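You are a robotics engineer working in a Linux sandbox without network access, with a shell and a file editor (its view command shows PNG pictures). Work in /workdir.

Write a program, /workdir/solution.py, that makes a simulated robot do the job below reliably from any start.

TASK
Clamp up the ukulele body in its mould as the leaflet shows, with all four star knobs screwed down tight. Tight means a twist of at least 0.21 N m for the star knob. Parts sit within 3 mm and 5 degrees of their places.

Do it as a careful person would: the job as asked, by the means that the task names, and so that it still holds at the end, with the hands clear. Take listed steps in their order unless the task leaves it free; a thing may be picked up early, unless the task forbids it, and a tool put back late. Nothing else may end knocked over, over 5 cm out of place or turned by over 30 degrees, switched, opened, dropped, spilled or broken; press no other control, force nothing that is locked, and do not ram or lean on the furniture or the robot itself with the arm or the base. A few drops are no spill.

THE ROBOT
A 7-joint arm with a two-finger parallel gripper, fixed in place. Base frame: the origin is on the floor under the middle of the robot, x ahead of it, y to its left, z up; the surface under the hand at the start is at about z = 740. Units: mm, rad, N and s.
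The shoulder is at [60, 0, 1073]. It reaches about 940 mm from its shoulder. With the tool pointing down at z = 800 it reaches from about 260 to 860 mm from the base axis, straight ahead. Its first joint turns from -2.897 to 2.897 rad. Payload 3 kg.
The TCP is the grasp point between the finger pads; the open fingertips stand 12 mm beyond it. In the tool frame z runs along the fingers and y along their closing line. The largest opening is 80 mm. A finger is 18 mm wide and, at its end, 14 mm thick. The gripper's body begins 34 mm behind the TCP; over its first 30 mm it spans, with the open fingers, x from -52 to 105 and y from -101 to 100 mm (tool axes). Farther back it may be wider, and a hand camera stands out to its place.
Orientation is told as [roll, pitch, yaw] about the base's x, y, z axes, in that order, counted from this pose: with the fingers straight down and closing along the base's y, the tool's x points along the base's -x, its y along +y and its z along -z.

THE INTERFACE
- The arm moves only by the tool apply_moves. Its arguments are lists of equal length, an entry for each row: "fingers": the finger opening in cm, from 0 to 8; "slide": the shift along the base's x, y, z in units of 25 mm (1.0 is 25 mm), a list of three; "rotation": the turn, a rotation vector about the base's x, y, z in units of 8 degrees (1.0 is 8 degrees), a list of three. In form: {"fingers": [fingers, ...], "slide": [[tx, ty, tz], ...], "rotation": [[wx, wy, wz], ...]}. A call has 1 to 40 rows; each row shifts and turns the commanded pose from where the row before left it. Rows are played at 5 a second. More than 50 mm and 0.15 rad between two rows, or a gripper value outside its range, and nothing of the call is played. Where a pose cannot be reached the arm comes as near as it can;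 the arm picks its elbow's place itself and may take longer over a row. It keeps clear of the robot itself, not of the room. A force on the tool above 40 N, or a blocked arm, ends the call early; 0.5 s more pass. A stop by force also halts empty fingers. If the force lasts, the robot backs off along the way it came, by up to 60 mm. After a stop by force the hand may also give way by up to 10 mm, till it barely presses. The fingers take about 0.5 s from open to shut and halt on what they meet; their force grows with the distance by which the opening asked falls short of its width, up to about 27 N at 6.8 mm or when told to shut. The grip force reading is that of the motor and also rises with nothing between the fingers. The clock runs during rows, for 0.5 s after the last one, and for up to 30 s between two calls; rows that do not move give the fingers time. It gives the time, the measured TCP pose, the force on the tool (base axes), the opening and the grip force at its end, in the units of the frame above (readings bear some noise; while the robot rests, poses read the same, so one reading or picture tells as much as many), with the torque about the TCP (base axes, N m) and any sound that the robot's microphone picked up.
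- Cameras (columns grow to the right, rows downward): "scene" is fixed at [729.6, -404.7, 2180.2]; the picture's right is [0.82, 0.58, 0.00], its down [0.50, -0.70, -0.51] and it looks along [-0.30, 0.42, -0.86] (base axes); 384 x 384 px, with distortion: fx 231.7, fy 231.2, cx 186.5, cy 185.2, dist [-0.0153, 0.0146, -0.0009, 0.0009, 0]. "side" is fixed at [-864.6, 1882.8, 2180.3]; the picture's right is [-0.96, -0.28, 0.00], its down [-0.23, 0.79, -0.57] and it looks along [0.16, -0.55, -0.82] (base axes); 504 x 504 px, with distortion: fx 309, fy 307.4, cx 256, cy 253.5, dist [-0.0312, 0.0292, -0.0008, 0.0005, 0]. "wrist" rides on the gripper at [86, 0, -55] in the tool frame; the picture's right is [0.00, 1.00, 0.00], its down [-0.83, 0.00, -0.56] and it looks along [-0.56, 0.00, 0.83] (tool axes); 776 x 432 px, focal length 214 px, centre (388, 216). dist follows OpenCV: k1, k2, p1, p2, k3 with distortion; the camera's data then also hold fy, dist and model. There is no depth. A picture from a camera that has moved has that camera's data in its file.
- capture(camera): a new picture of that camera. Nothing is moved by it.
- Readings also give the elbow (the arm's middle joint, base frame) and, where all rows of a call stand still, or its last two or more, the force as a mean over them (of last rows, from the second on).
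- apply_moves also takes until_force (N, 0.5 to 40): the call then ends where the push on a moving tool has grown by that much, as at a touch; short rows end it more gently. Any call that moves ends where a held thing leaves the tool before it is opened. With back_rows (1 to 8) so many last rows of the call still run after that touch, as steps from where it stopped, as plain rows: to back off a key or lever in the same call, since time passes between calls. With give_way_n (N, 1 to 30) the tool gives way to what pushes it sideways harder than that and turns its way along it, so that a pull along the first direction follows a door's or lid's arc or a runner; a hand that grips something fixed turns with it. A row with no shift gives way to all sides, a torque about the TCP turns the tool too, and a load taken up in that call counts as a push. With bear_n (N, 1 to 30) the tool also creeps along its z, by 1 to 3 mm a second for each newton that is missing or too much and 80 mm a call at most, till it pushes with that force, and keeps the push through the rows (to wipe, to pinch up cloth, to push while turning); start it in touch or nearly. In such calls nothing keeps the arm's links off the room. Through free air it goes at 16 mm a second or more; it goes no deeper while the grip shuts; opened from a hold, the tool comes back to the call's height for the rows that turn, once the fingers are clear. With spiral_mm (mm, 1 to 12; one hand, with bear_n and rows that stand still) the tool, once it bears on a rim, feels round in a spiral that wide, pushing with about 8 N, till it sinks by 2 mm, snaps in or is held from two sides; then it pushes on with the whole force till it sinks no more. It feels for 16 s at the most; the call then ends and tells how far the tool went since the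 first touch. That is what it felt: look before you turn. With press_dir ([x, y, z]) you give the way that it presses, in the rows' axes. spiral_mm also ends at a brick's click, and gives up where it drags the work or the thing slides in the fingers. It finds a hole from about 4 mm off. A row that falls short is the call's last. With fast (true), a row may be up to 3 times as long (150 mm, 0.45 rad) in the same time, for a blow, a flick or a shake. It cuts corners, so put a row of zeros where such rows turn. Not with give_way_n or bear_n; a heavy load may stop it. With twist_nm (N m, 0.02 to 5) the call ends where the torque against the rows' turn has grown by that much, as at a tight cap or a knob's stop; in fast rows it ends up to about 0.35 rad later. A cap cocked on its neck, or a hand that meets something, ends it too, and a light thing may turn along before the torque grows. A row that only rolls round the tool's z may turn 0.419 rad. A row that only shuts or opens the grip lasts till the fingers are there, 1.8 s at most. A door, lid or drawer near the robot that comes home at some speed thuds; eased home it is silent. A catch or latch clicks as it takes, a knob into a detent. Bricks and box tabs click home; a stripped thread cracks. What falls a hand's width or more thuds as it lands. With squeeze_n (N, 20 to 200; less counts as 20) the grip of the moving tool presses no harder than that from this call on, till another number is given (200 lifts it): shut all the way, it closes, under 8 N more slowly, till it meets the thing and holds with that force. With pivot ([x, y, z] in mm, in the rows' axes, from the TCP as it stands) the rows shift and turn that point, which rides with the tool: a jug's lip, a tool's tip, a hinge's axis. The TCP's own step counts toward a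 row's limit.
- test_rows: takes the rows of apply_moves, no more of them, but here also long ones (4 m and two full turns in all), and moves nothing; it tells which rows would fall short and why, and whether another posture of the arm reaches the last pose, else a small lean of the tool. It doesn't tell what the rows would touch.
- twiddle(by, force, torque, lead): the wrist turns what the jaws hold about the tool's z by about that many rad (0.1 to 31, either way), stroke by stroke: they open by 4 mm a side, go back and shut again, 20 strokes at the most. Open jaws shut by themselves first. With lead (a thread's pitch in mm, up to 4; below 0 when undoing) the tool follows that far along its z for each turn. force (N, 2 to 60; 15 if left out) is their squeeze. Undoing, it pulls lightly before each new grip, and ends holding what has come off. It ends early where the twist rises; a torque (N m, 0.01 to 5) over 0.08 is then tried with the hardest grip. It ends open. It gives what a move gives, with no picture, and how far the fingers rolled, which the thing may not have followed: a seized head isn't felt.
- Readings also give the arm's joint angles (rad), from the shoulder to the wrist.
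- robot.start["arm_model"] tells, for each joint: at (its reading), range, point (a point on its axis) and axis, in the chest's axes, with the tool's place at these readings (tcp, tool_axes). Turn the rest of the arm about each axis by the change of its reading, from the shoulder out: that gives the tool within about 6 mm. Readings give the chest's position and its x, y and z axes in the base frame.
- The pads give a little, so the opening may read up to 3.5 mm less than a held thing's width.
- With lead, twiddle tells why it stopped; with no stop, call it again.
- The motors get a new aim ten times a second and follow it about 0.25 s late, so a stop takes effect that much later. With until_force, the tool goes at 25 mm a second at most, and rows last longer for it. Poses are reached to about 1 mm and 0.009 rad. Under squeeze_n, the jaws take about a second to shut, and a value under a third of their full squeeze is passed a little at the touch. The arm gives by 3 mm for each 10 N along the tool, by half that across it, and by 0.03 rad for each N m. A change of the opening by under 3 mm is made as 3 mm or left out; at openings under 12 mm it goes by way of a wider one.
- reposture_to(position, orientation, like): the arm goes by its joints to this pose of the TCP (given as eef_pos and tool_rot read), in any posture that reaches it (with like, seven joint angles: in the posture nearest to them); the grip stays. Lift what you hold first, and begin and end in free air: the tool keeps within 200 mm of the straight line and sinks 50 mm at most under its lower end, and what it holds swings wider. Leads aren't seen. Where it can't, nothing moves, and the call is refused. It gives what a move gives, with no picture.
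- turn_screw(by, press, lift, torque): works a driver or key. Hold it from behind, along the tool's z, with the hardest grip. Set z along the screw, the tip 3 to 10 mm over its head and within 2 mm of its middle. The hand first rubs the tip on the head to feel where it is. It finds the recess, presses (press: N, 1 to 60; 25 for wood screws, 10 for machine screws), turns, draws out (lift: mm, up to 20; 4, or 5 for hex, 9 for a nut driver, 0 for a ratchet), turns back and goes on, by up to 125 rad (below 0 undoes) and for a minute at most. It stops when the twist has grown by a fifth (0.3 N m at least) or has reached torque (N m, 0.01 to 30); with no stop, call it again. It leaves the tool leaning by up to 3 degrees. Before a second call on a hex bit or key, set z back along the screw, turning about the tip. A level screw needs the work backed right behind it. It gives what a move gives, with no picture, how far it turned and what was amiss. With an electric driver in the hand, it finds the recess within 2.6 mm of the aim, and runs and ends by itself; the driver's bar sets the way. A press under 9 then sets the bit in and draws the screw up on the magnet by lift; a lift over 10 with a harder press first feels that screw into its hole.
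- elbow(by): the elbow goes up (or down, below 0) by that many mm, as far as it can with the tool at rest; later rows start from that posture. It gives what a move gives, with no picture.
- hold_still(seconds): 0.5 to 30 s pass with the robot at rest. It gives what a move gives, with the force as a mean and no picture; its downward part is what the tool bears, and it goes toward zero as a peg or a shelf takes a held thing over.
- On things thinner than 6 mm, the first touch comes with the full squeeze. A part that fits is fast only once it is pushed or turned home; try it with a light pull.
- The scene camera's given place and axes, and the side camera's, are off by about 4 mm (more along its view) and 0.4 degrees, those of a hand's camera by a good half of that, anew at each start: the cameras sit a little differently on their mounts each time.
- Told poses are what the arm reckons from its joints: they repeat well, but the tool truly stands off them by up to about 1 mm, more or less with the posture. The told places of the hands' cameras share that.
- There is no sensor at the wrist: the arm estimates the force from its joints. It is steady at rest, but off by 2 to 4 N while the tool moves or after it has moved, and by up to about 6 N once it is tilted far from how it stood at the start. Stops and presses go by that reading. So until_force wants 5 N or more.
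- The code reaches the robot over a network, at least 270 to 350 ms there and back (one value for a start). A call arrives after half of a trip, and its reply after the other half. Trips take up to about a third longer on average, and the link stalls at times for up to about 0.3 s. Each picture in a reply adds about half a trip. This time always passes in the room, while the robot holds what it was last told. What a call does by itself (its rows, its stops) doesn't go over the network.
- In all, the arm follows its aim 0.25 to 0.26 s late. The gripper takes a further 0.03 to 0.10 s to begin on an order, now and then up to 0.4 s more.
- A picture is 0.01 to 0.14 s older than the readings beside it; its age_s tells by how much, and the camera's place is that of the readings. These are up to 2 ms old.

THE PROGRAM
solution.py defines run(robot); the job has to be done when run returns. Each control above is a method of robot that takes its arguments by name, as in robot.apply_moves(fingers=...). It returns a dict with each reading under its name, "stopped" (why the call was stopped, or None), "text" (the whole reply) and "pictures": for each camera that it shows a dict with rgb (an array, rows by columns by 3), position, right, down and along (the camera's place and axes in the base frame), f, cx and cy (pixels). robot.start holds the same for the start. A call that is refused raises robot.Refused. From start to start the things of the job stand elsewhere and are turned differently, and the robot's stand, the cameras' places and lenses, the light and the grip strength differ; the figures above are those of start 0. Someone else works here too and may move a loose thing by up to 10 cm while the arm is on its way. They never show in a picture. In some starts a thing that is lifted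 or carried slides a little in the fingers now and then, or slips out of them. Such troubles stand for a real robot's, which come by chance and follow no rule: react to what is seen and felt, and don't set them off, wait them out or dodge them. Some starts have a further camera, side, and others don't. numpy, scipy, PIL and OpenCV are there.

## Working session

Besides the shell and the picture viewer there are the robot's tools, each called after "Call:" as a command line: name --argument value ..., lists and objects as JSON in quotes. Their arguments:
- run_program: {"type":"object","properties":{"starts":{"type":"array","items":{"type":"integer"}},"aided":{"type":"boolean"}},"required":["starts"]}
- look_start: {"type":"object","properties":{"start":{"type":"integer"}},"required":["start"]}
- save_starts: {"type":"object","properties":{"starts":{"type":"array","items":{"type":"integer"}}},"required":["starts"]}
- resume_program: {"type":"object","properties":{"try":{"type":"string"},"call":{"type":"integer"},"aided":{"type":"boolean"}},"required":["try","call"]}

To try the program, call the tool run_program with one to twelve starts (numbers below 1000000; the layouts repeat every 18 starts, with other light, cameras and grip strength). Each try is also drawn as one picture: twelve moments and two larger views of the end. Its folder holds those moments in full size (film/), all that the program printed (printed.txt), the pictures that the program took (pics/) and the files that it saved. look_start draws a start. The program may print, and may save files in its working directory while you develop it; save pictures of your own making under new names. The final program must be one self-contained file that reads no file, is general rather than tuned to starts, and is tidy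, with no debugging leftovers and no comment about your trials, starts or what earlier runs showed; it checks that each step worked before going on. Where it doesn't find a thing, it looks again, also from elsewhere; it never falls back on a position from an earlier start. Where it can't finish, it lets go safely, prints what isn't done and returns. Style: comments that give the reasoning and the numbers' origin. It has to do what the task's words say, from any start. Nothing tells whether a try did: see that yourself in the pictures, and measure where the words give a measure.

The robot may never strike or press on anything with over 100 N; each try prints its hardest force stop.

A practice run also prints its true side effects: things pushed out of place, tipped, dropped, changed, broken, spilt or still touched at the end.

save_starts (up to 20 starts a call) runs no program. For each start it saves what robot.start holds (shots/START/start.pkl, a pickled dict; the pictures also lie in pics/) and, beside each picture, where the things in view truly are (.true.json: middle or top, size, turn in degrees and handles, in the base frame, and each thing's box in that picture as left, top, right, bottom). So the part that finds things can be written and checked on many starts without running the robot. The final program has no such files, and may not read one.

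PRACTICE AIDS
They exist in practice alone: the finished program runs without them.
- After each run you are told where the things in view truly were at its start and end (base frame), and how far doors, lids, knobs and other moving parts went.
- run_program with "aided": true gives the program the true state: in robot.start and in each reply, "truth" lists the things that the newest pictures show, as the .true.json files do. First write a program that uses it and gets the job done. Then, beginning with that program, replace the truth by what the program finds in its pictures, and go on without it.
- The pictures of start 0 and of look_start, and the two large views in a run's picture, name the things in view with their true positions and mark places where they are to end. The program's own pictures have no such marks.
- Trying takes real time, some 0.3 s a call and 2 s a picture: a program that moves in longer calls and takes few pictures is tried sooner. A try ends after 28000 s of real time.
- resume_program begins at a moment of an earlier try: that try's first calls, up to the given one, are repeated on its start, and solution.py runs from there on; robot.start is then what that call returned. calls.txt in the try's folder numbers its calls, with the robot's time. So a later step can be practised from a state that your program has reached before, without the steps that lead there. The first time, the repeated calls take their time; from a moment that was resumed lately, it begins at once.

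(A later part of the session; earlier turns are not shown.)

```bash
cd /workdir && cat dev/e_arm.py
```

```text
# ----------------------------------------------------------------------------
# The arm: what it reaches, what it would touch, and how it is moved
# ----------------------------------------------------------------------------
class Trouble(Exception):
    """A step didn't go as meant."""


class Dropped(Trouble):
    """The part has left the fingers."""


class Stuck(Trouble):
    """Trying again won't help."""


class Chain:
    """The arm's joints, from robot.start["arm_model"]."""

    def __init__(self, start):
        model = start["arm_model"]
        chest = pose(start["chest position"], np.array(start["chest axes"]).T)
        self.rest, self.range = np.array(model["at"]), np.array(model["range"])
        self.point = carry(chest, model["point"])
        self.axis = unit(model["axis"]) @ chest[:3, :3].T
        self.tool = chest @ pose(model["tcp"], squared(np.array(model["tool_axes"]).T))
        self.twist = np.zeros((7, 4, 4))
        self.twist[:, :3] = [np.c_[np.cross(np.eye(3), a), np.cross(p, a)] for p, a in zip(self.point, self.axis)]
        self.shoulder, elbow, wrist = self.point[[0, 3, 5]]
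        self.span = np.linalg.norm(elbow - self.shoulder) + np.linalg.norm(wrist - elbow)
        self.wrist = carry(inv(self.tool), wrist)

    def slack(self, tools):
        """How far the arm is from full stretch at these poses. The wrist stands off the tool's axis,
        on whichever side the shoulder is."""
        x, y, z = np.einsum("...ij,...i->j...", tools[..., :3, :3], self.shoulder - tools[..., :3, 3])
        return self.span - np.hypot(z - self.wrist[2], np.hypot(x, y) - np.hypot(*self.wrist[:2]))

    def forward(self, q):
        """The tool's pose, and each joint's point and axis."""
        turn = (q - self.rest)[:, None, None]
        links = np.eye(4) + np.sin(turn) * self.twist + (1 - np.cos(turn)) * (self.twist @ self.twist)
        for k in range(1, 7):
            links[k] = links[k - 1] @ links[k]
        points, axes = (links[:, :3, :3] @ np.dstack([self.point, self.axis])).transpose(2, 0, 1)
        return links[6] @ self.tool, points + links[:, :3, 3], axes

    def solve(self, T, q, lift=0.0):
        """Joint angles near q that reach T, or None. `lift` draws the elbow up on the way. A joint at
        its stop is left out, which near the base swings the elbow aside, as the robot does too.
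        The last joint's stops are left to the caller."""
        low, high = np.vstack([self.range[:6] + [0.02, -0.02], [-np.inf, np.inf]]).T
        damping, elbow = 50 * np.eye(6), np.eye(7)[2]
        for _ in range(50):
            tool, points, axes = self.forward(q)
            error = gap(tool, T) * [1, 1, 1, 200, 200, 200]      # a rad counts as 200 mm
            if error @ error < 0.25:
                return q
            J, free = np.vstack([np.cross(axes, tool[:3, 3] - points).T, 200 * axes.T]), np.ones(7)
            for _ in range(2):
                inverse = (J * free).T @ np.linalg.inv((J * free) @ J.T + damping)
                step = inverse @ error - lift * free.min() * q[2] * (elbow - inverse[2] @ J)
                free = free * ~((q <= low) & (step < 0) | (q >= high) & (step > 0))
                if free.all():
                    break
            q = np.clip(q + step / max(1, np.abs(step).max() / 0.4), low, high)

    def roll_left(self, q):
        """How far the last joint is from its nearer stop."""
        return min(q[6] - self.range[6, 0], self.range[6, 1] - q[6])

    def fold_left(self, q):
        """How far the elbow is from being folded up to its stop."""
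        return self.range[3, 1] - q[3]

    def posture(self, T):
        """The elbow-up posture for T, or None. Where the elbow has to swing aside it may go either way, so
        both must do, and not by over 1.25 rad. The last joint keeps some play for an elbow that strays."""
        if self.slack(T) < 0:
            return None
        bearing = np.arctan2(T[1, 3], T[0, 3] - self.shoulder[0])
        for swing in (0.3, -0.3):
            q = np.array([bearing - swing, 0.4, swing, 1.8, 0, 0.94, 0])
            q[6] = rotvec(self.forward(q)[0][:3, :3].T @ T[:3, :3])[2]
            q = self.solve(T, q, lift=0.5)
            if q is None:
                return None
            q[6] = self.range[6].mean() + wrap(q[6] - self.range[6].mean())
            if self.roll_left(q) < 0.25 or self.fold_left(q) < 0.03 and abs(q[2]) > 1.25:
                return None
            if self.fold_left(q) > 0.1:
                break
        return q

    def balls(self, q):
        """Wrist and forearm as balls (x, y, z, radius); the forearm bulges along the wrist's axis."""
        _, points, axes = self.forward(q)
        back = unit(points[3] - points[5])
        return np.array([np.r_[points[5] + along * back + aside * axes[5], radius] for along, aside, radius in
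                         ((0, 0, 60), (0, 65, 55), (0, -65, 55), (80, 50, 55), (80, -50, 55), (170, 0, 75), (270, 0, 70))])


def hand_boxes(opening):
    """The hand as rounded boxes (x0, x1, y0, y1, z0, z1, radius) in the tool's frame."""
    half = opening / 2
    finger = [(9, 14, -6, 12), (10, 22, -17, -6), (10.5, 28, -34, -17)]      # half width, thickness, z0, z1
    return np.array([(-x, x, half, half + y, z0, z1, 0) for x, y, z0, z1 in finger]
                    + [(-x, x, -half - y, -half, z0, z1, 0) for x, y, z0, z1 in finger]
                    + [(-19, 19, -96, 96, -58, -39, 5), (-26, 26, -97, 97, -100, -62, 7),      # body
                       (-52, 0, -20, 20, -85, -45, 0), (21, 89, 0, 0, -63, -63, 17),           # its lug, the camera
                       (-30, 30, -40, 40, -130, -130, 35), (0, 0, 0, 0, -215, -150, 52)])      # flange, last joint


def nearest(points, boxes):
    """How near the points come to the rounded boxes."""
    out = np.maximum(np.maximum(boxes[:, 0:6:2] - points[:, None], points[:, None] - boxes[:, 1:6:2]), 0)
    return np.min(np.sqrt(np.einsum("ijk,ijk->ij", out, out)) - boxes[:, 6], initial=np.inf)


class Space:
    """What stands around, for telling how near the robot comes to it."""
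    ROOMY = 20.0      # larger clearances aren't told apart

    def __init__(self, mould, things):
        self.to_mould = inv(mould)
        self.cloud = np.vstack([np.zeros((0, 3))] + [carry(t.T, t.skin) for t in things])
        self.columns = np.vstack([self.cloud.T, np.ones(len(self.cloud))]).astype(np.float32, order="C")

    def level(self, points):
        """The height of the workboard or the bench under each point."""
        x, y, _ = carry(self.to_mould, points).T
        return np.where((x > BOARD_X[0]) & (x < BOARD_X[1]) & (np.abs(y) < BOARD_Y), BOARD, BENCH)

    def on_mould(self, points):
        return np.all(np.abs(carry(self.to_mould, points)[..., :2]) < MOULD[0].high[:2], -1)

    def ground(self, points):
        """The bench beyond the work isn't surveyed, so it is taken to be piled with things: low ones
        at the two ends, tall ones along the wall."""
        x, y, _ = carry(self.to_mould, points).T
        return self.level(points) + np.max([70 * (y < -550), 20 * (y > 610), 80 * (x > 440), 220 * (x > 540)], 0)

    def sunk(self, thing, T):
        """How deep a thing at T would stick in the bench, or the other things in its first prism."""
        points, depth = carry(T, thing.skin), thing.shape[0].depths(carry(inv(T), self.cloud))
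        # A point just over the workboard's edge may belong to a thing that leans on it.
        under = np.min([self.level(points + step) for step in 2.5 * np.vstack([np.eye(3)[:2], -np.eye(3)[:2]])], 0)
        return max(np.max(under - points[:, 2]), 2 * depth.max(initial=0))

    def over_ground(self, poses, boxes):
        """How far the boxes stay above the ground, for each of these poses."""
        corners = np.where(CORNERS[:, None], boxes[:, 0:6:2], boxes[:, 1:6:2]).reshape(-1, 3)
        points = (corners @ poses[:, :3, :3].transpose(0, 2, 1) + poses[:, None, :3, 3]).reshape(-1, 3)
        return np.min((points[:, 2] - self.ground(points)).reshape(len(poses), -1) - np.tile(boxes[:, 6], 8), 1)

    def boxes_clear(self, T, boxes):
        clear = self.over_ground(T[None], boxes)[0]
        if clear < 0:
            return clear
        local = inv(T)[:3].astype(np.float32) @ self.columns
        reach = boxes[:, 6:] + self.ROOMY
        low, high = np.float32([(boxes[:, 0:6:2] - reach).min(0), (boxes[:, 1:6:2] + reach).max(0)])[..., None]
        return min(clear, self.ROOMY, nearest(local[:, np.all((local > low) & (local < high), 0)].T, boxes))

    def balls_clear(self, balls):
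        under = balls[:, 2] - balls[:, 3]
        high = self.cloud[self.columns[2] > under.min() - self.ROOMY]
        away = cdist(high, balls[:, :3]) - balls[:, 3]
        return min(np.min(under - self.ground(balls[:, :3])), np.min(away, initial=self.ROOMY))

    def hand_clear(self, tool, opening):
        return self.boxes_clear(tool, hand_boxes(opening))

    def thing_clear(self, thing, T):
        return self.boxes_clear(T, np.r_[np.c_[thing.low, thing.high].ravel(), 0][None])


def between(A, B, pace=35.0, spin=0.0):
    """Poses from A (left out) to B, a row apart. The turn about the vertical is made apart from
    the rest, so that a `spin` of a whole turn can send it the other way round."""
    turn = B[:3, :3] @ A[:3, :3].T
    yaw = np.arctan2(turn[1, 0] - turn[0, 1], turn[0, 0] + turn[1, 1])
    lean, way = rotvec(rot(-Z * yaw) @ turn), B[:3, 3] - A[:3, 3]
    yaw -= spin * np.sign(yaw)
    rows = int(max(np.linalg.norm(way), 250 * (abs(yaw) + np.linalg.norm(lean))) / pace) + 1
    return [pose(A[:3, 3] + t * way, rot(Z * yaw * t) @ rot(lean * t) @ A[:3, :3])
            for t in np.arange(1, rows + 1) / rows]


class Arm:
    def __init__(self, robot):
        self.robot, self.chain = robot, Chain(robot.start)
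        self.note(robot.start)
        self.aim, self.fingers = self.tool, 80.0      # what the robot was last told
        picture = robot.start["pictures"]["wrist"]
        self.mount = Mount(picture, self.tool)
        self.first_view = View(picture, self.tool, self.opening, self.mount)

    def note(self, reply):
        self.tool = pose(reply["eef_pos"], Rotation.from_euler("xyz", reply["tool_rot"]).as_matrix() @ DOWN)
        self.joints, self.force = np.array(reply["joint angles"]), np.array(reply["force"])
        self.opening, self.reply = reply["opening"], reply

    def rest(self):
        """Waits for the arm to settle: the wrist still turns a little after a move's reply."""
        self.note(self.robot.hold_still(seconds=0.5))

    def look(self):
        self.rest()
        return View(self.robot.capture(camera="wrist")["pictures"]["wrist"], self.tool, self.opening, self.mount)

    def play(self, poses, **options):
        """Goes through the poses, a row each. Returns why the robot stopped short, if it did."""
        for first in range(0, len(poses), 40):
            rows = poses[first:first + 40]
            steps = np.array([gap(A, B) for A, B in zip([self.aim] + rows, rows)])
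            self.note(self.robot.apply_moves(fingers=[self.fingers / 10] * len(rows), slide=(steps[:, :3] / 25).tolist(),
                                             rotation=(steps[:, 3:] / deg(8)).tolist(), **options))
            self.aim = rows[-1]
            if self.reply["stopped"]:
                return self.halted()

    def halted(self):
        """Why the last call was stopped, if it was. The robot's aim is then where it stands."""
        stopped = self.reply["stopped"]
        if stopped:
            self.aim = self.tool
            if "left the tool" in stopped:
                raise Dropped("a part slipped from the fingers")
        return stopped

    def glide(self, poses):
        """Moves through free air."""
        self.landed(self.play(poses + poses[-1:] * 2))

    def landed(self, stopped):
        off, turned = apart(self.aim, self.tool)
        # A landing has a lasting error of up to 1.5 mm and a chance one of 0.3 mm. Later steps
        # are counted from where the arm truly got, less some of the chance.
        self.aim = nudged(self.aim, gap(self.aim, self.tool) * (1 if off > 0.8 or turned > 0.006 else 0.6))
        if stopped or off > 6 or turned > 0.05:
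            raise Trouble(stopped or "the arm didn't get where it was sent")

    def line(self, goal, pace=20.0):
        self.glide(between(self.aim, goal, pace))

    def creep(self, goal, pace=3.0):
        """Moves till it touches something: 8 N is twice the error of the force reading."""
        return self.play(between(self.aim, goal, pace), until_force=8)

    def set_fingers(self, opening):
        self.fingers = opening
        self.play([self.aim])

    def follows(self, poses, q, needed, space, load):
        """The posture after following the poses from q, if each is in reach and as clear as needed."""
        for T, least in zip(poses, np.broadcast_to(needed, len(poses))):
            q = self.chain.solve(T, q)
            if q is None or self.chain.roll_left(q) < 0.03 or self.clearance(T, q, space, load) < least:
                return None
        return q

    def clearance(self, T, q, space, load):
        return min(space.hand_clear(T, max(self.opening, self.fingers)), space.balls_clear(self.chain.balls(q)),
                   space.thing_clear(load, T @ load.held) if load else space.ROOMY)

    def routes(self, goal, end, space, load):
        """Ways to the goal, lowest first, that go straight up, across and straight down: the rows up, the
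        posture after them, the two ends of the way across, the rows down and the clearance that these need."""
        start = self.aim
        at_start, at_goal = self.clearance(start, self.joints, space, load), self.clearance(goal, end, space, load)
        for least, rise in itertools.product((6, 0.5), (0, 25, 55, 90, 140, 210)):
            A, B = (raised(T, max(start[2, 3], goal[2, 3]) + rise - T[2, 3]) for T in (start, goal))
            up = between(start, A)
            q = self.follows(up, self.joints, min(least, at_start - 1), space, load)
            if q is not None:
                yield up, q, B, between(B, goal), min(least, at_goal - 1)

    def by_rows(self, goal, end, space, load, inwards):
        """Rows to the goal, with the way across clear by 12 mm and bowed towards the robot by `inwards`,
        and the posture that they end in."""
        for (up, q, B, down, needed), spin in itertools.product(self.routes(goal, end, space, load), (0, 2 * np.pi)):
            across = between(up[-1], B, spin=spin)
            bow = inwards * np.sin(np.pi * np.arange(1, len(across) + 1) / len(across))
            across = [shifted(T, -by * unit(T[:3, 3] * [1, 1, 0])) for T, by in zip(across, bow)]
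            across = [T for a, b in zip(up[-1:] + across, across) for T in between(a, b, 40)]
            last = self.follows(across + down, q, [12] * (len(across) - 1) + [needed] * (len(down) + 1), space, load)
            if last is not None:
                return up + across + down, last
        return None, None

    def by_joints(self, goal, end, space, load):
        """Goes to the goal, across by the joints, if that way is clear. Tells whether it was."""
        for up, q, B, down, needed in self.routes(goal, end, space, load):
            over = self.follows(between(goal, B), end, needed, space, load)
            if over is None:
                continue
            postures = np.linspace(q, over, int(np.abs(over - q).max() / 0.06) + 2)
            way = [self.chain.forward(posture)[0] for posture in postures]
            # The robot would seek a way of its own if this one strayed by 200 mm or sank by 50.
            points = np.array([T[:3, 3] for T in way])
            strays = cdist(points, np.linspace(points[0], points[-1], 30)).min(1).max()
            if (strays < 150 and points[:, 2].min() > B[2, 3] - 35
                    and all(self.clearance(T, posture, space, load) > 15 for T, posture in zip(way, postures))):
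                say('  hop', q, over, strays)  #DBG
                self.glide(up)
                try:
                    self.note(self.robot.reposture_to(position=B[:3, 3].tolist(), like=over.tolist(),
                                                      orientation=Rotation.from_matrix(B[:3, :3] @ DOWN).as_euler("xyz").tolist()))
                except self.robot.Refused:
                    say('  REFUSED', traceback.format_exc()[-200:])  #DBG
                    return False
                say('  hopped', self.joints - over, gap(B, self.tool) * DEG)  #DBG
                self.aim = B
                self.landed(self.halted())
                self.glide(down)
                return True
        return False

    def travel(self, goal, space, load=None):
        """Goes to the goal by a clear way, and tells whether there was one. In rows the robot picks its own
        elbow and wrist, which wind up from move to move. Where they would end far from the posture that
        the plans expect, or can't follow, it goes by its joints."""
        end = self.chain.posture(goal)
        if end is None:
            return False
        rows, last = self.by_rows(goal, end, space, load, 0)
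        if (rows is None or np.abs(last - end).max() > 0.7) and self.by_joints(goal, end, space, load):
            return True
        # A bow leads round the leaflet, or round the robot's own base.
        for inwards in (0, 130, -80):
            rows, _ = self.by_rows(goal, end, space, load, inwards)
            if rows:
                self.glide(rows)
                return True
        return False
```

```bash
cd /workdir && cat dev/f_find.py dev/f_plan.py
```

```text
# ----------------------------------------------------------------------------
# Finding things whose place isn't known
# ----------------------------------------------------------------------------
def find_leaflet(views, mould, others):
    """Tries places behind the workboard for the one where the card's front is paler (bluer) just
    within its border than just outside it. Returns the fitted pose, or None."""
    up = unit([139, 0, 262])
    flank = np.linspace(10, 280, 12)[:, None] * up
    border = np.vstack([np.linspace(-200, 200, 16)[:, None] * Y, flank + 210 * Y, flank - 210 * Y]) + 2.5 * Z
    inwards = np.repeat([up, -Y, Y], [16, 12, 12], 0)
    spots = np.array([(x, y, BENCH) for x in range(190, 440, 6) for y in range(-220, 260, 8)])
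    masks = [view.clear_of(view.hand() + others) for view in views]
    best, found = 0.45, None      # more than the thin lines of the drawings on the card can score
    for yaw in deg(np.arange(-30, 31, 2)):
        total, count = 0, 0
        for view, mask in zip(views, masks):
            inner, outer = (view.project(carry(mould, spots[:, None] + (border + by * inwards) @ rot(Z * yaw).T))
                            for by in (5, -7))
            seen = lookup(mask, inner) * lookup(mask, outer)
            step = lookup(view.image[..., 2], inner) - lookup(view.image[..., 2], outer)
            total, count = total + np.sum(np.tanh(step / 60) * seen, 1), count + seen.sum(1)
        score = total / (count + 15)
        if score.max() > best:
            best, found = score.max(), mould @ flat(*spots[score.argmax()], yaw) @ LEAFLET_FRAME
    if found is not None:
        return fit(views, LEAFLET, found, [10, 10, 0.3, 0, 0, 0.05], others, spacing=8)[0]


def find_mould(view):
    """The mould's likeliest pose in one picture, and how well the picture bears it out."""
    spots = np.mgrid[-100:900:12, -800:800:12, 0:1].reshape(3, -1).T.astype(float)
    stances = [flat(0, 0, 0, yaw) for yaw in deg(np.arange(0, 360, 6))]
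    guesses = sweep([Grain(view)], MOULD[:1], stances, spots, 12, 12)
    # The two ends look alike from afar, so each guess is tried the other way round too.
    return max((fit([view], MOULD, T @ twin, [20, 20, 5, 0, 0, 0.1], reaches=(10, 8, 5, 3, 2), spacing=5)
                for T in guesses for twin in turns(2)), key=lambda found: found[1], default=(None, 0))


def slants(part, tolerance):
    """The directions that may point up in a leaning part, so many that no corner's height changes by
    much more than the tolerance from one to the next. Nothing here props a part up by over 110 mm."""
    z, angle = np.linspace(-1, 1, 1500), 2.4 * np.arange(1500)      # a spiral, evenly over the sphere
    ups = np.c_[np.sqrt(1 - z * z) * np.cos(angle), np.sqrt(1 - z * z) * np.sin(angle), z]
    # A thin part is taken as thicker, so that its roll is tried in steps too.
    corners = np.where(CORNERS, -1, 1) * np.maximum(part.high - part.middle, 1.8 * tolerance)
    ups, kept = np.vstack([part.ups, ups[np.ptp(ups @ part.skin.T, axis=1) < 110]]), []
    while len(ups):
        kept.append(ups[0])
        twins = part.twins[:, :3, :3] @ ups[0]
        ups = ups[np.abs((ups[:, None] - twins) @ corners.T).max(2).min(1) > tolerance]
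    return kept


class Finder:
    """Looks for parts in a set of views, among the things that are known."""

    def __init__(self, views, known, space):
        self.views, self.space = views, space
        self.others = [(thing.screen, thing.T) for thing in known]
        floor, standing = ([(t.shape, t.T) for t in known if t.done == done] for done in (True, False))
        self.grains = [Grain(view, standing, floor) for view in views]

    def spots(self, centres, radius, cell):
        """Places to lie on, a cell apart within a radius of the centres: on the bench, and at each level of the
        work in the mould. Those that most views don't see are left out."""
        xy = np.array(centres)[:, :2]
        (x0, y0), (x1, y1) = xy.min(0) - radius, xy.max(0) + radius + 1
        spots = np.mgrid[x0:x1:cell, y0:y1:cell, 0:1].reshape(3, -1).T
        spots = spots[cdist(spots[:, :2], xy).min(1) <= radius]
        on_mould = self.space.on_mould(spots)
        spots = np.vstack([(spots + self.space.level(spots)[:, None] * Z)[~on_mould]] + [spots[on_mould] + z * Z for z in LEDGES])
        return spots[2 * sum(~hidden_by(self.others, spots + 15 * Z, view.eye) for view in self.views) >= len(self.views)]

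    def places(self, part, centres, radius, most):
        """The likeliest places of a part that lies flat, by a coarse sweep."""
        cell, places = np.clip(part.radius / 8, 4, 6.5), []
        stances = part.stances(part.ups, 1.7 * cell / part.radius)
        for T in sweep(self.grains, part.shape[:2], stances, self.spots(centres, radius, cell), cell, 8 * most):
            if all(np.linalg.norm(part.centre(T) - place) > 20 for place in places):
                places.append(part.centre(T))
        return places[:most]

    def oddities(self, centres, radius, most):
        """The places where most looks like an unknown thing, whatever its shape and slant."""
        points, places = self.spots(centres, radius, 5) + 12 * Z, []
        if len(points):
            corners, shown = np.sum([grain.corners(points, 10) for grain in self.grains], 0)
            score = corners / (shown + 1)
            while len(places) < most and score.max() > 0.12:      # bare bench stays under that
                places.append(points[score.argmax()])
                score[np.linalg.norm(points - places[-1], axis=1) < 30] = 0
        return places

    def lying(self, part, place):
        """(rating, pose) of a part that lies flat near a place."""
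        cell = np.clip(part.radius / 20, 2.5, 5)
        stances, spots = part.stances(part.ups, 1.7 * cell / part.radius), self.spots([place], 8 * cell, cell)
        return [self.rate(part, T) for T in sweep(self.grains, part.shape[:2], stances, spots, cell, 4)]

    def leaning(self, part, place):
        """The same for a part that leans any way, perhaps on top of something."""
        cell = np.clip(part.radius / 12, 3.5, 9)
        stances, spots = part.stances(slants(part, 2 * cell), 2 * cell / part.radius), self.spots([place], max(10 * cell, 1.1 * part.radius), cell)
        spots = np.vstack([spots + k * cell * Z for k in ((0, 1) if part.radius < 45 else (0, 2, 4))])
        spots = spots[np.unique(np.round(spots / cell), axis=0, return_index=True)[1]]
        return [self.rate(part, T) for T in sweep(self.grains, part.shape[:2], stances, spots, cell, 12)]

    def rate(self, part, T):
        """Fits a guess. What is sunk into the bench or stuck in another thing is an illusion."""
        T, share = fit(self.views, part.shape, T, [4, 4, 4, 0.15, 0.15, 0.15], self.others,
                       (5, 3, 2, 1.5) if part.radius < 45 else (12, 8, 8, 5, 3, 2, 1.5), max(1.5, part.radius / 25))
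        return share - 0.05 * max(0, self.space.sunk(part, T) - 2), T


# ----------------------------------------------------------------------------
# Planning how a part gets to its seat
# ----------------------------------------------------------------------------
def backed(tool, by):
    return shifted(tool, -by * tool[:3, 2])


class Move:
    """Takes a part, seen as lying at `start`, with a grip and brings it to `end`."""

    def __init__(self, cost, grip, start, end):
        self.cost, self.grip, self.start, self.end = cost, grip, start, end


class Planner:
    """A part that lies badly is first set down in one of the `staged` poses and taken anew: leaning the
    hand one way to take it and the other way to set it down turns it over by up to a right angle."""
    HOVER = 50.0      # the hand closes in on a part from this far
    DROP = 2.5        # where the hand can't get lower, a part may be let go this far above a free spot

    def __init__(self, chain, space, part, seat, staged, balked):
        self.chain, self.space, self.part, self.seat, self.staged = chain, space, part, seat, functools.cache(staged)
        self.balked, self.known = balked, {}

    def slant_cost(self, tools):
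        """Beyond 57 degrees, or 40 about its own x, the hand's body would be on the bench. Leaning out
        of the arm's plane takes much turning of the wrist."""
        down, rolled = -tools[..., 2, 2], np.abs(tools[..., 2, 1])
        aside = np.abs(np.sum(tools[..., :3, 2] * unit(np.cross(Z, tools[..., :3, 3] - self.chain.shoulder)), -1))
        fine = (down > 0.54) & (rolled < 0.65) & (self.chain.slack(tools) > 2)
        return np.where(fine, 2 * (1 - down) + 2 * rolled + 0.5 * aside, np.inf)

    def room_cost(self, tool, opening):
        """Grows as the hand nears things and the joints their ends; infinite where it won't do, or has failed twice."""
        if sum(np.all(np.less(apart(tool, T), (4, 0.12))) for T in self.balked) > 1:
            return np.inf
        clear = self.space.hand_clear(tool, opening)
        q = self.chain.posture(tool) if clear > 0.8 else None
        if q is None or self.chain.posture(backed(tool, self.HOVER)) is None:
            return np.inf
        clear = min([clear, self.space.balls_clear(self.chain.balls(q)) - 5]
                    + [self.space.hand_clear(backed(tool, by), opening) for by in (12, 28, self.HOVER)])
        joints = 0.3 / max(q[3] - 0.3, 0.1) + 0.1 / self.chain.fold_left(q) + 0.2 / self.chain.roll_left(q) + 0.5 * abs(q[4])
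        return 3 / clear + joints if clear > 0.8 else np.inf

    def easiest(self, poses, costs, tool, opening):
        """The cheapest of the first three poses of the part at which the hand can be with this grip."""
        found = []
        if np.any(costs < np.inf):      # the bench alone rules out most poses, and is quickly tested
            costs = np.where(self.space.over_ground(poses @ tool, hand_boxes(opening)) > 0.8, costs, np.inf)
        for k in np.argsort(costs):
            if np.isinf(costs[k]) or len(found) == 3:
                break
            cost = costs[k] + self.room_cost(poses[k] @ tool, opening)
            found += [(cost, poses[k])] if cost < np.inf else []
        return min(found, key=lambda f: f[0], default=(np.inf, None))

    def resting(self, tool, opening):
        """Where to put the part down with the tool at this pose in its frame, or None."""
        ends = np.reshape([S @ self.part.twins for S in self.staged()], (-1, 4, 4))
        for drop in (self.DROP, 3 * self.DROP, 8 * self.DROP):
            poses = pose(drop * Z) @ ends
            end = self.easiest(poses, self.slant_cost(poses @ tool) + 3 * (np.abs(ends[:, 2, 2]) < 0.9), tool, opening)[1]
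            if end is not None:
                return raised(end, -drop)

    def arrivals(self, stops):
        """The grips and the end poses for the first move of a way with that many stops, the least cost
        of each pair of them, and a store for the best end of each grip."""
        if stops not in self.known:
            grips, ends = self.part.grips, [(self.seat, 0.0)]
            if stops:
                onward = [(S, self.way(S, stops - 1, 2)) for S in self.staged()]
                grips, ends = self.part.holds, [(raised(S, self.DROP), move.cost) for S, move in onward if move]
            later = np.repeat([cost for _, cost in ends], len(self.part.twins))
            ends = np.reshape([S @ self.part.twins for S, _ in ends], (-1, 4, 4))
            self.known[stops] = grips, ends, np.array([self.slant_cost(ends @ grip.T) + later for grip in grips]), {}
        return self.known[stops]

    def way(self, T, stops, enough=10):
        """The first move of a way from T to the seat with that many stops, or None."""
        grips, ends, leaving, best = self.arrivals(stops)
        starts, found = T @ self.part.twins, []
        taking = self.slant_cost(starts @ np.array([grip.T for grip in grips])[:, None])
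        least = [grip.cost for grip in grips] + taking.min(1) + leaving.min(1, initial=np.inf)
        for k in np.argsort(least)[:np.sum(least < np.inf)]:
            if k not in best:
                best[k] = self.easiest(ends, leaving[k], grips[k].T, grips[k].after)
            more, end = best[k]
            if end is not None:
                cost, start = self.easiest(starts, taking[k], grips[k].T, grips[k].before)
                if start is not None:
                    found.append(Move(grips[k].cost + cost + more, grips[k], start, raised(end, -self.DROP * (stops > 0))))
            if len(found) == enough:
                break
        return min(found, key=lambda move: move.cost, default=None)

    def takeable(self, T):
        """Whether any proper grip gets at the part."""
        starts = T @ self.part.twins
        return any(self.easiest(starts, self.slant_cost(starts @ grip.T), grip.T, grip.before)[1] is not None
                   for grip in self.part.holds)

    def leaning(self, point):
        """The hand at a point, leaning out from the robot as it must far out or next to the leaflet."""
        bearing = np.arctan2(point[1], point[0] - self.chain.shoulder[0])
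        leans = [rot(Z * bearing) @ rot(deg([aside, -out, 0])) for out in (0, 8, 15, 22, 30, 38, 46)
                 for aside in (0, -12, 12, -24, 24, -36, 36)]
        return np.array([pose(point, lean @ rot(Z * deg(spin)) @ DOWN) for lean in leans for spin in range(0, 360, 10)])

    def askew_grip(self, T, cloud, tool):
        """What comes between the pads with the hand at `tool`, as a grip; None if too little does."""
        part, local = self.part, inv(T) @ tool
        # The pads have to meet two faces that the jaws can span, within the angle at which they hold by friction.
        size = part.high - part.low
        square = np.abs(local[:3, 1] @ part.twins[:, :3, :3]).max(0) * (size < 60)
        skew = np.arccos(min(1, square.max()))
        if skew > deg(35):
            return None
        x, y, z = carry(inv(tool), cloud).T
        passed, under = (np.abs(x) < 11) & (z < 14), (np.abs(x) < 8) & (np.abs(z - 3) < 8)
        # A pad that doesn't reach some way down its face would only push the part off.
        firm = y[under & (z < 7)]
        if not len(firm) or np.ptp(firm) < 0.88 * size[square.argmax()] or z[passed].min() < -25 or np.ptp(y[passed]) > 68:
            return None
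        cells = len(np.unique(np.round(x[under] / 3) + 10 * np.round(z[under] / 3)))      # 36 fill a pad
        at = local[:3, 3] + local[:3, 1] * (y[passed].min() + y[passed].max()) / 2
        # The wider the whole part is along the closing line, the more it swings as the pads square it up.
        cost = 40 / cells + 4 * skew + (np.linalg.norm(at - part.middle) + np.ptp(y)) / 20
        return Grip(at, local[:3, 1], np.ptp(y[passed]), local[:3, 2], cost, True) if cells > 7 else None

    def anyhow(self, T):
        """A move that fetches a part which no proper grip gets at, or None."""
        part, options = self.part, []
        cloud = carry(T, np.vstack([prism.skin(2.5) for prism in part.shape]))
        along = np.arange(-36, 37, 12)
        along = along[np.abs(along) < part.radius - 12, None] * np.eye(3)[np.argmax(part.high - part.low)]
        for point, back in itertools.product(carry(T, part.middle + along), (0, 6, 12, 20)):
            tools = self.leaning(point)
            tools[:, :3, 3] -= back * tools[:, :3, 2]
            tools[:, 2, 3] += np.maximum(0, 2 - self.space.over_ground(tools, hand_boxes(40)))
            grips = [self.askew_grip(T, cloud, tool) for tool in tools[self.slant_cost(tools) < np.inf]]
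            options += [(grip.cost + self.slant_cost(T @ grip.T), grip) for grip in grips if grip]
        found = []
        for cost, grip in sorted(options, key=lambda option: option[0]):
            cost += self.room_cost(T @ grip.T, grip.before) if cost < np.inf else 0
            end = self.resting(grip.T, grip.after) if cost < np.inf else None
            found += [Move(cost, grip, T, end)] if end is not None else []
            if len(found) == 25:
                break
        return min(found, key=lambda move: move.cost, default=None)

    def presses(self, T):
        """Grips that don't close: the hand leans outwards with the lower edges of its fingertips on the part's top."""
        part = self.part
        top = np.r_[part.centre(T)[:2], carry(T, part.skin)[:, 2].max()]
        bearing = np.arctan2(top[1], top[0] - self.chain.shoulder[0])
        long = np.linalg.svd(carry(T, part.skin)[:, :2] - top[:2], full_matrices=False)[2][0]
        for opening, along, aside, lean in itertools.product((56, 26, 13, 0), range(-32, 33, 8), deg(np.arange(-20, 21, 5)), (34, 42)):
            R = rot(Z * (bearing + aside)) @ rot(Y * deg(-lean)) @ rot(Z * np.pi) @ DOWN
            tool = pose(top + along * np.r_[long, 0] - R @ [-9, 0, 12], R)
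            under = carry(tool, [(-9, side * (opening / 2 + 7), 12) for side in (1, -1)]) - 3 * Z
            if np.sum(part.shape[0].depths(carry(inv(T), under)) > 2.5) == 2 and self.room_cost(tool, opening) < np.inf:
                local = inv(T) @ tool
                yield Grip(local[:3, 3], local[:3, 1], opening, local[:3, 2])

    def dragging(self, T):
        """For a part too far out for any grip: a move that slides it towards where one gets at it, or None."""
        part, chain = self.part, self.chain
        steps = np.array(list(itertools.product(range(-100, 101, 10), range(-100, 101, 10), deg(np.arange(-40, 41, 5)))))
        ends = np.array([nudged(T, np.r_[x, y, 0, 0, 0, turn]) for x, y, turn in steps])
        grips = (part.twins[:, None] @ np.array([grip.T for grip in part.holds])).reshape(-1, 4, 4)
        tools = T @ grips
        grips = grips[(np.abs(tools[:, 2, 1]) < 0.1) & (tools[:, 2, 2] < -0.79) & (tools[:, 2, 3] > part.bottom(T) + 14)]
        now, *reach = [min(chain.slack(end @ grips).max(initial=-1000), 30) for end in [T, *ends]]
        gain, options = np.array(reach) - now, []
        for grip in self.presses(T):
            # The longer the way and the further apart the fingertips, the better it turns with them.
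            slack, way = chain.slack(ends @ grip.T), np.linalg.norm(steps[:, :2], axis=1)
            score = gain + np.minimum(slack, 10) - 0.1 * way - 200 * np.abs(steps[:, 2]) / (grip.width + 14)
            options += [(score[k], k, grip) for k in np.flatnonzero((slack > 3) & (gain > 10))]

        @functools.cache
        def free(k):
            """Whether the way is free, and the end isn't a place that is in reach but hemmed in."""
            return (all(self.space.thing_clear(part, raised(P, 6)) > 3 for P in [ends[k]] + between(ends[k], T, 10)[:-2])
                    and (reach[k] < 3 or self.takeable(ends[k])))

        for score, k, grip in sorted(options, key=lambda option: -option[0]):
            if (free(k) and self.space.hand_clear(ends[k] @ grip.T, grip.width) > 8
                    and all(self.room_cost(P @ grip.T, grip.width) < np.inf for P in between(T, ends[k], 30)[::-1])):
                say('drag', score, steps[k], now, reach[k], grip.width, grip.T[:3, 3], chain.slack(np.array([T, ends[k]]) @ grip.T), np.degrees(np.arccos(-(T @ grip.T)[2, 2])))  #DBG
                return Move(-score, grip, T, ends[k])
```

```bash
cd /workdir && cat dev/d_vision.py
```

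```text
# ----------------------------------------------------------------------------
# Seeing: shapes are fitted to the edges in the hand camera's pictures
# ----------------------------------------------------------------------------
def lookup(image, pixels):
    """The image's values at any array of pixels; zero outside it."""
    listed = np.reshape(pixels, (-1, 2))
    # remap takes maps of limited size, so the points are folded into rows.
    folded = np.zeros((len(listed) // 1024 + 1, 1024, 2), np.float32)
    folded.reshape(-1, 2)[:len(listed)] = listed
    values = cv2.remap(np.ascontiguousarray(image), folded, None, cv2.INTER_LINEAR)
    return values.reshape((-1,) + image.shape[2:])[:len(listed)].reshape(np.shape(pixels)[:-1] + image.shape[2:])


class Mount:
    """The camera's pose on the tool. It starts as told and is then calibrated."""

    def __init__(self, picture, tool):
        self.T = inv(tool) @ pose(picture["position"], squared(np.c_[picture["right"], picture["down"], picture["along"]]))


class View:
    """A picture of the hand's camera, placed by the tool's reading: the camera's own told place
    is off by a further millimetre or two in the room's frame."""

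    def __init__(self, picture, tool, opening, mount):
        self.rgb = np.asarray(picture["rgb"])
        image = self.rgb.astype(np.float32)
        # Brightness and grain differ between cameras: scale to one mean, smooth lightly.
        self.image = cv2.GaussianBlur(image * (110.0 / image.mean()), (0, 0), 0.6)
        self.f, self.centre = picture["f"], np.array([picture["cx"], picture["cy"]])
        self.tool, self.opening, self.mount = tool, opening, mount

    @property
    def camera(self):
        return self.tool @ self.mount.T

    @property
    def eye(self):
        return self.camera[:3, 3]

    def project(self, points):
        c = carry(inv(self.camera), points)
        return self.centre + self.f * c[..., :2] / np.maximum(c[..., 2:], 1.0)

    def rays(self, pixels):
        xy = (np.asarray(pixels, float) - self.centre) / self.f
        return unit(np.concatenate([xy, np.ones_like(xy[..., :1])], -1)) @ self.camera[:3, :3].T

    def inside(self, pixels, margin=4):
        size = np.array(self.rgb.shape[1::-1])
        return np.all((pixels > margin) & (pixels < size - 1 - margin), -1)

    def hand(self):
        return [(hand_shadow(self.opening), self.tool @ HAND_SHADOW_FRAME)]

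    def clear_of(self, bodies):
        """A mask of the pixels that show none of these bodies."""
        rows, columns = self.rgb.shape[:2]
        pixels = np.stack(np.meshgrid(np.arange(2, columns, 4), np.arange(2, rows, 4)), -1)
        hidden = hidden_by(bodies, self.eye + 1000 * self.rays(pixels.reshape(-1, 2)), self.eye)
        mask = (~hidden).reshape(pixels.shape[:2]).astype(np.uint8)
        return cv2.erode(cv2.resize(mask, (columns, rows), interpolation=cv2.INTER_NEAREST),
                         np.ones((7, 7)), borderValue=0)


class Edges:
    """The visible edge points of a body in a view, with their normals in the picture."""

    def __init__(self, view, prisms, T, others=(), spacing=3.0, in_frame=True):
        eye = carry(inv(T), view.eye)
        parts = [prism.edges(eye, spacing) for prism in prisms]
        rows = np.vstack(parts)
        owner = np.repeat(np.arange(len(parts)), [len(p) for p in parts])
        if in_frame:      # else the picture's border and the hand are left to the caller
            keep = view.inside(view.project(carry(T, rows[:, :3])))
            rows, owner = rows[keep], owner[keep]
        # Sight is tested from just outside the edge, so that its own faces don't hide it.
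        probe = rows[:, :3] + 0.15 * rows[:, 6:9] + 0.5 * unit(eye - rows[:, :3])
        bodies = [(prisms, T)] + list(others) + (view.hand() if in_frame else [])
        keep = ~hidden_by(bodies, carry(T, probe), view.eye)
        rows, owner = rows[keep], owner[keep]
        points = carry(T, rows[:, :3])
        pixels = view.project(points)
        along = view.project(points + rows[:, 3:6] @ T[:3, :3].T) - pixels
        # An edge seen end on has no direction in the picture.
        keep = np.linalg.norm(along, axis=1) > 0.25 * view.f / np.linalg.norm(points - view.eye, axis=1)
        self.view, self.owner, self.rows = view, owner[keep], rows[keep]
        self.local, self.contour = rows[keep, :3], rows[keep, 9] > 0
        self.pixels, self.along = pixels[keep], unit(along[keep])
        normal = self.along[:, ::-1] * [1, -1]
        out = view.project(points[keep] + 0.3 * rows[keep, 6:9] @ T[:3, :3].T) - self.pixels
        self.normal = normal * np.where(np.sum(normal * out, 1) < 0, -1, 1)[:, None]

    def search(self, reach):
        """Finds the colour step nearest to each point, within `reach` pixels of it."""
        s = np.arange(-reach - 1, reach + 1.01, 0.5)
        line = self.pixels[:, None] + s[:, None] * self.normal[:, None]
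        profile = sum(lookup(self.view.image, line + k * self.along[:, None]) for k in (-1.5, 0, 1.5)) / 3
        step = np.linalg.norm(profile[:, 2:] - profile[:, :-2], axis=2)
        left, mid, right = step[:, :-2], step[:, 1:-1], step[:, 2:]
        s = s[2:-2]
        # Beyond some 25 grey levels a stronger step is no likelier to be the right one.
        score = np.tanh(mid / 25) * np.exp(-0.5 * (s / (0.7 * reach)) ** 2) * (mid >= left) * (mid > right)
        k = score.argmax(1)
        i = np.arange(len(k))
        bend = np.minimum(left[i, k] - 2 * mid[i, k] + right[i, k], -1e-6)
        self.offset = s[k] + np.clip(0.25 * (left[i, k] - right[i, k]) / bend, -0.5, 0.5)
        self.strength = np.clip((mid[i, k] - 3) / 12, 0, 1) * (score[i, k] > 0)
        self.found = self.pixels + self.offset[:, None] * self.normal
        return self

    def misfit(self, T):
        """Pixels from each point, with the body at T, to its step; and how that changes
        per mm that the point moves in the room."""
        camera = self.view.camera
        points = carry(T, self.local)
        c = carry(inv(camera), points)
        xy = c[:, :2] / c[:, 2:]
        error = np.sum((self.found - self.view.centre - self.view.f * xy) * self.normal, 1)
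        slope = np.c_[self.normal, -np.sum(self.normal * xy, 1)] * self.view.f / c[:, 2:]
        return error, slope @ camera[:3, :3].T, points

    def weights(self, error, reach):
        return self.strength * np.clip(1 - (error / (0.6 + 0.8 * reach)) ** 2, 0, 1) ** 2

    def agreeing(self):
        return (np.abs(self.offset) < 1.0) & (self.strength > 0.15)


def fit(views, prisms, T, spread, others=(), reaches=(5, 3, 2, 1.5), spacing=2.5, axes=np.eye(3)):
    """Moves a body from T till its edges lie on the pictures' colour steps. `spread` is how far
    it may stray: three shifts along the columns of `axes` and three turns about its middle.
    Returns the pose and the share of its visible edges that the pictures bear out."""
    middle = pose(prisms[0].middle)
    first, basis = T @ middle, np.kron(np.eye(2), axes)
    stiffness = basis @ np.diag(1 / np.maximum(spread, 1e-5) ** 2) @ basis.T
    for reach in reaches:
        seen = [Edges(view, prisms, T, others, spacing).search(reach) for view in views]
        for _ in range(2):
            centred = T @ middle
            H, g = stiffness.copy(), stiffness @ gap(centred, first)
            for edges in seen:
                error, slope, points = edges.misfit(T)
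                J = np.c_[slope, np.cross(points - centred[:3, 3], slope)]
                weight = edges.weights(error, reach)
                H += J.T @ (J * weight[:, None])
                g += J.T @ (weight * error)
            T = nudged(centred, np.linalg.solve(H, g)) @ inv(middle)
    return T, borne_out(views, prisms, T, others, spacing)


def borne_out(views, prisms, T, others=(), spacing=2.5):
    agreeing, total = 0, 5      # a handful of points proves nothing
    for view in views:
        edges = Edges(view, prisms, T, others, spacing).search(2)
        weight = np.where(edges.contour, 1.0, 0.5)
        agreeing, total = agreeing + weight @ edges.agreeing(), total + weight.sum()
    return agreeing / total


def calibrate(views, prisms, T, reaches=(20, 14, 14, 10, 10, 7, 7, 5, 5, 3, 3, 2, 1.5, 1.5)):
    """Fits the camera's mount together with the place of a level body of known height. The views
    must be turned against each other, or a shift of the one can't be told from one of the other."""
    mount, T = views[0].mount, flat(T[0, 3], T[1, 3], 0, yaw_of(T))
    damping = 1 / np.r_[30, 30, 1e-5, 1e-5, 1e-5, 0.1, [5] * 3, [0.01] * 3] ** 2
    for reach in reaches:
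        H, g = np.diag(damping), 0
        for view in views:
            edges = Edges(view, prisms, T, spacing=4.0).search(reach)
            error, slope, points = edges.misfit(T)
            R = view.camera[:3, :3]
            J = np.c_[slope, np.cross(points - T[:3, 3], slope), -slope @ R, -np.cross(points - view.eye, slope) @ R]
            weight = edges.weights(error, reach)
            H += J.T @ (J * weight[:, None])
            g += J.T @ (weight * error)
        step = np.linalg.solve(H, g)
        T, mount.T = nudged(T, step[:6]), mount.T @ pose(step[6:9], rot(step[9:]))
    return T


class Grain:
    """How clearly and in which direction edges run in a view, with the angle doubled so that dark
    to light counts like light to dark. Known bodies are rubbed out: the `standing` ones as a whole,
    and only the edges of the `floor`, on which other things may lie."""

    def __init__(self, view, standing=(), floor=()):
        gx, gy = (cv2.Sobel(view.image, -1, *d) / 4 for d in ((1, 0), (0, 1)))
        field = np.dstack([np.sum(gx * gx - gy * gy, 2), np.sum(2 * gx * gy, 2)])
        field /= np.linalg.norm(field, axis=2, keepdims=True) + 14 ** 2      # half strength at 14 grey levels
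        unexplained = view.clear_of(view.hand() + list(standing))
        for k, (prisms, T) in enumerate(floor):
            for pixel in Edges(view, prisms, T, floor[:k] + floor[k + 1:], 1.5).pixels:
                cv2.circle(unexplained, tuple(np.round(pixel).astype(int).tolist()), 2, 0, -1)
        self.view, self.shown = view, unexplained.astype(np.float32)
        self.field, self.blurs = field * unexplained[..., None], {}

    def blurred(self, sigma):
        sigma = 1.4 ** round(np.log(max(sigma, 0.7)) / np.log(1.4))
        if sigma not in self.blurs:
            field = cv2.GaussianBlur(self.field, (0, 0), sigma) * float(np.hypot(1, sigma / 1.5))
            field /= np.maximum(np.linalg.norm(field, axis=2, keepdims=True), 1)
            self.blurs[sigma] = np.dstack([field, self.shown])
        return self.blurs[sigma]

    def corners(self, points, size):
        """How much the edges within `size` mm of each point run in more than one direction, as those of a
        thing do and those of wood grain or a shadow's border don't; and how much of that patch is in sight."""
        sigma = size * self.view.f / np.median(np.linalg.norm(points - self.view.eye, axis=1))
        strength, field, shown = (lookup(cv2.GaussianBlur(image, (0, 0), sigma), self.view.project(points))
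                                  for image in (np.linalg.norm(self.field, axis=2), self.field, self.shown))
        return strength - np.linalg.norm(field, axis=1), shown

    def match(self, prisms, T, shifts, cell):
        """For a body at T and each small shift of it: how well its edges follow the grain, summed,
        and how many of them are in sight."""
        view = self.view
        edges = Edges(view, prisms, T, spacing=1.5 * cell, in_frame=False)
        points = (carry(inv(view.camera) @ T, edges.local) + (shifts @ view.camera[:3, :3])[:, None]).astype(np.float32)
        pixels = points[..., :2] * (view.f / np.maximum(points[..., 2:], 1)) + view.centre.astype(np.float32)
        depth = np.linalg.norm(carry(T, prisms[0].middle) - view.eye)
        found = lookup(self.blurred(0.45 * cell * view.f / depth), pixels)
        nx, ny = edges.normal.T
        weight = np.where(edges.contour, 1.0, 0.5)      # inner edges show only in some lights
        return (found[..., 0] @ (weight * (nx * nx - ny * ny)) + found[..., 1] @ (weight * 2 * nx * ny),
                found[..., 2] @ weight, weight.sum())


def sweep(grains, prisms, stances, spots, cell, most):
    """Tries a body in each stance (its pose over a spot) on each spot. Returns the best poses,
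    none of them within three cells of a better one of the same slant."""
    found = []
    if not len(spots):
        return []
    _, tile = np.unique(np.floor((spots - spots.min(0))[:, :2] / (30 * cell)), axis=0, return_inverse=True)
    for k in range(tile.max() + 1):      # within a tile the same edges are in sight
        some = spots[tile.ravel() == k]
        centre = some.mean(0)
        near = [g for g in grains if g.view.inside(g.view.project(some + stances[0][:3, :3] @ prisms[0].middle
                                                                  + stances[0][:3, 3])).any()]
        for stance in stances if near else ():
            sums = [g.match(prisms, shifted(stance, centre), some - centre, cell) for g in near]
            total, shown = (sum(s[i] for s in sums) for i in (0, 1))
            score = total / (shown + 0.8 * max(s[2] for s in sums) + 1)
            for _ in range(2):
                best = score.argmax()
                found.append((score[best], shifted(stance, some[best])))
                score[np.linalg.norm(some - some[best], axis=1) < 6 * cell] = 0
    kept = []
    for score, T in sorted(found, key=lambda f: -f[0]):
        if all(np.linalg.norm(T[:3, 3] - K[:3, 3]) > 3 * cell or T[2, :3] @ K[2, :3] < 0.95 for K in kept):
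            kept.append(T)
            if len(kept) == most:
                break
    return kept
```

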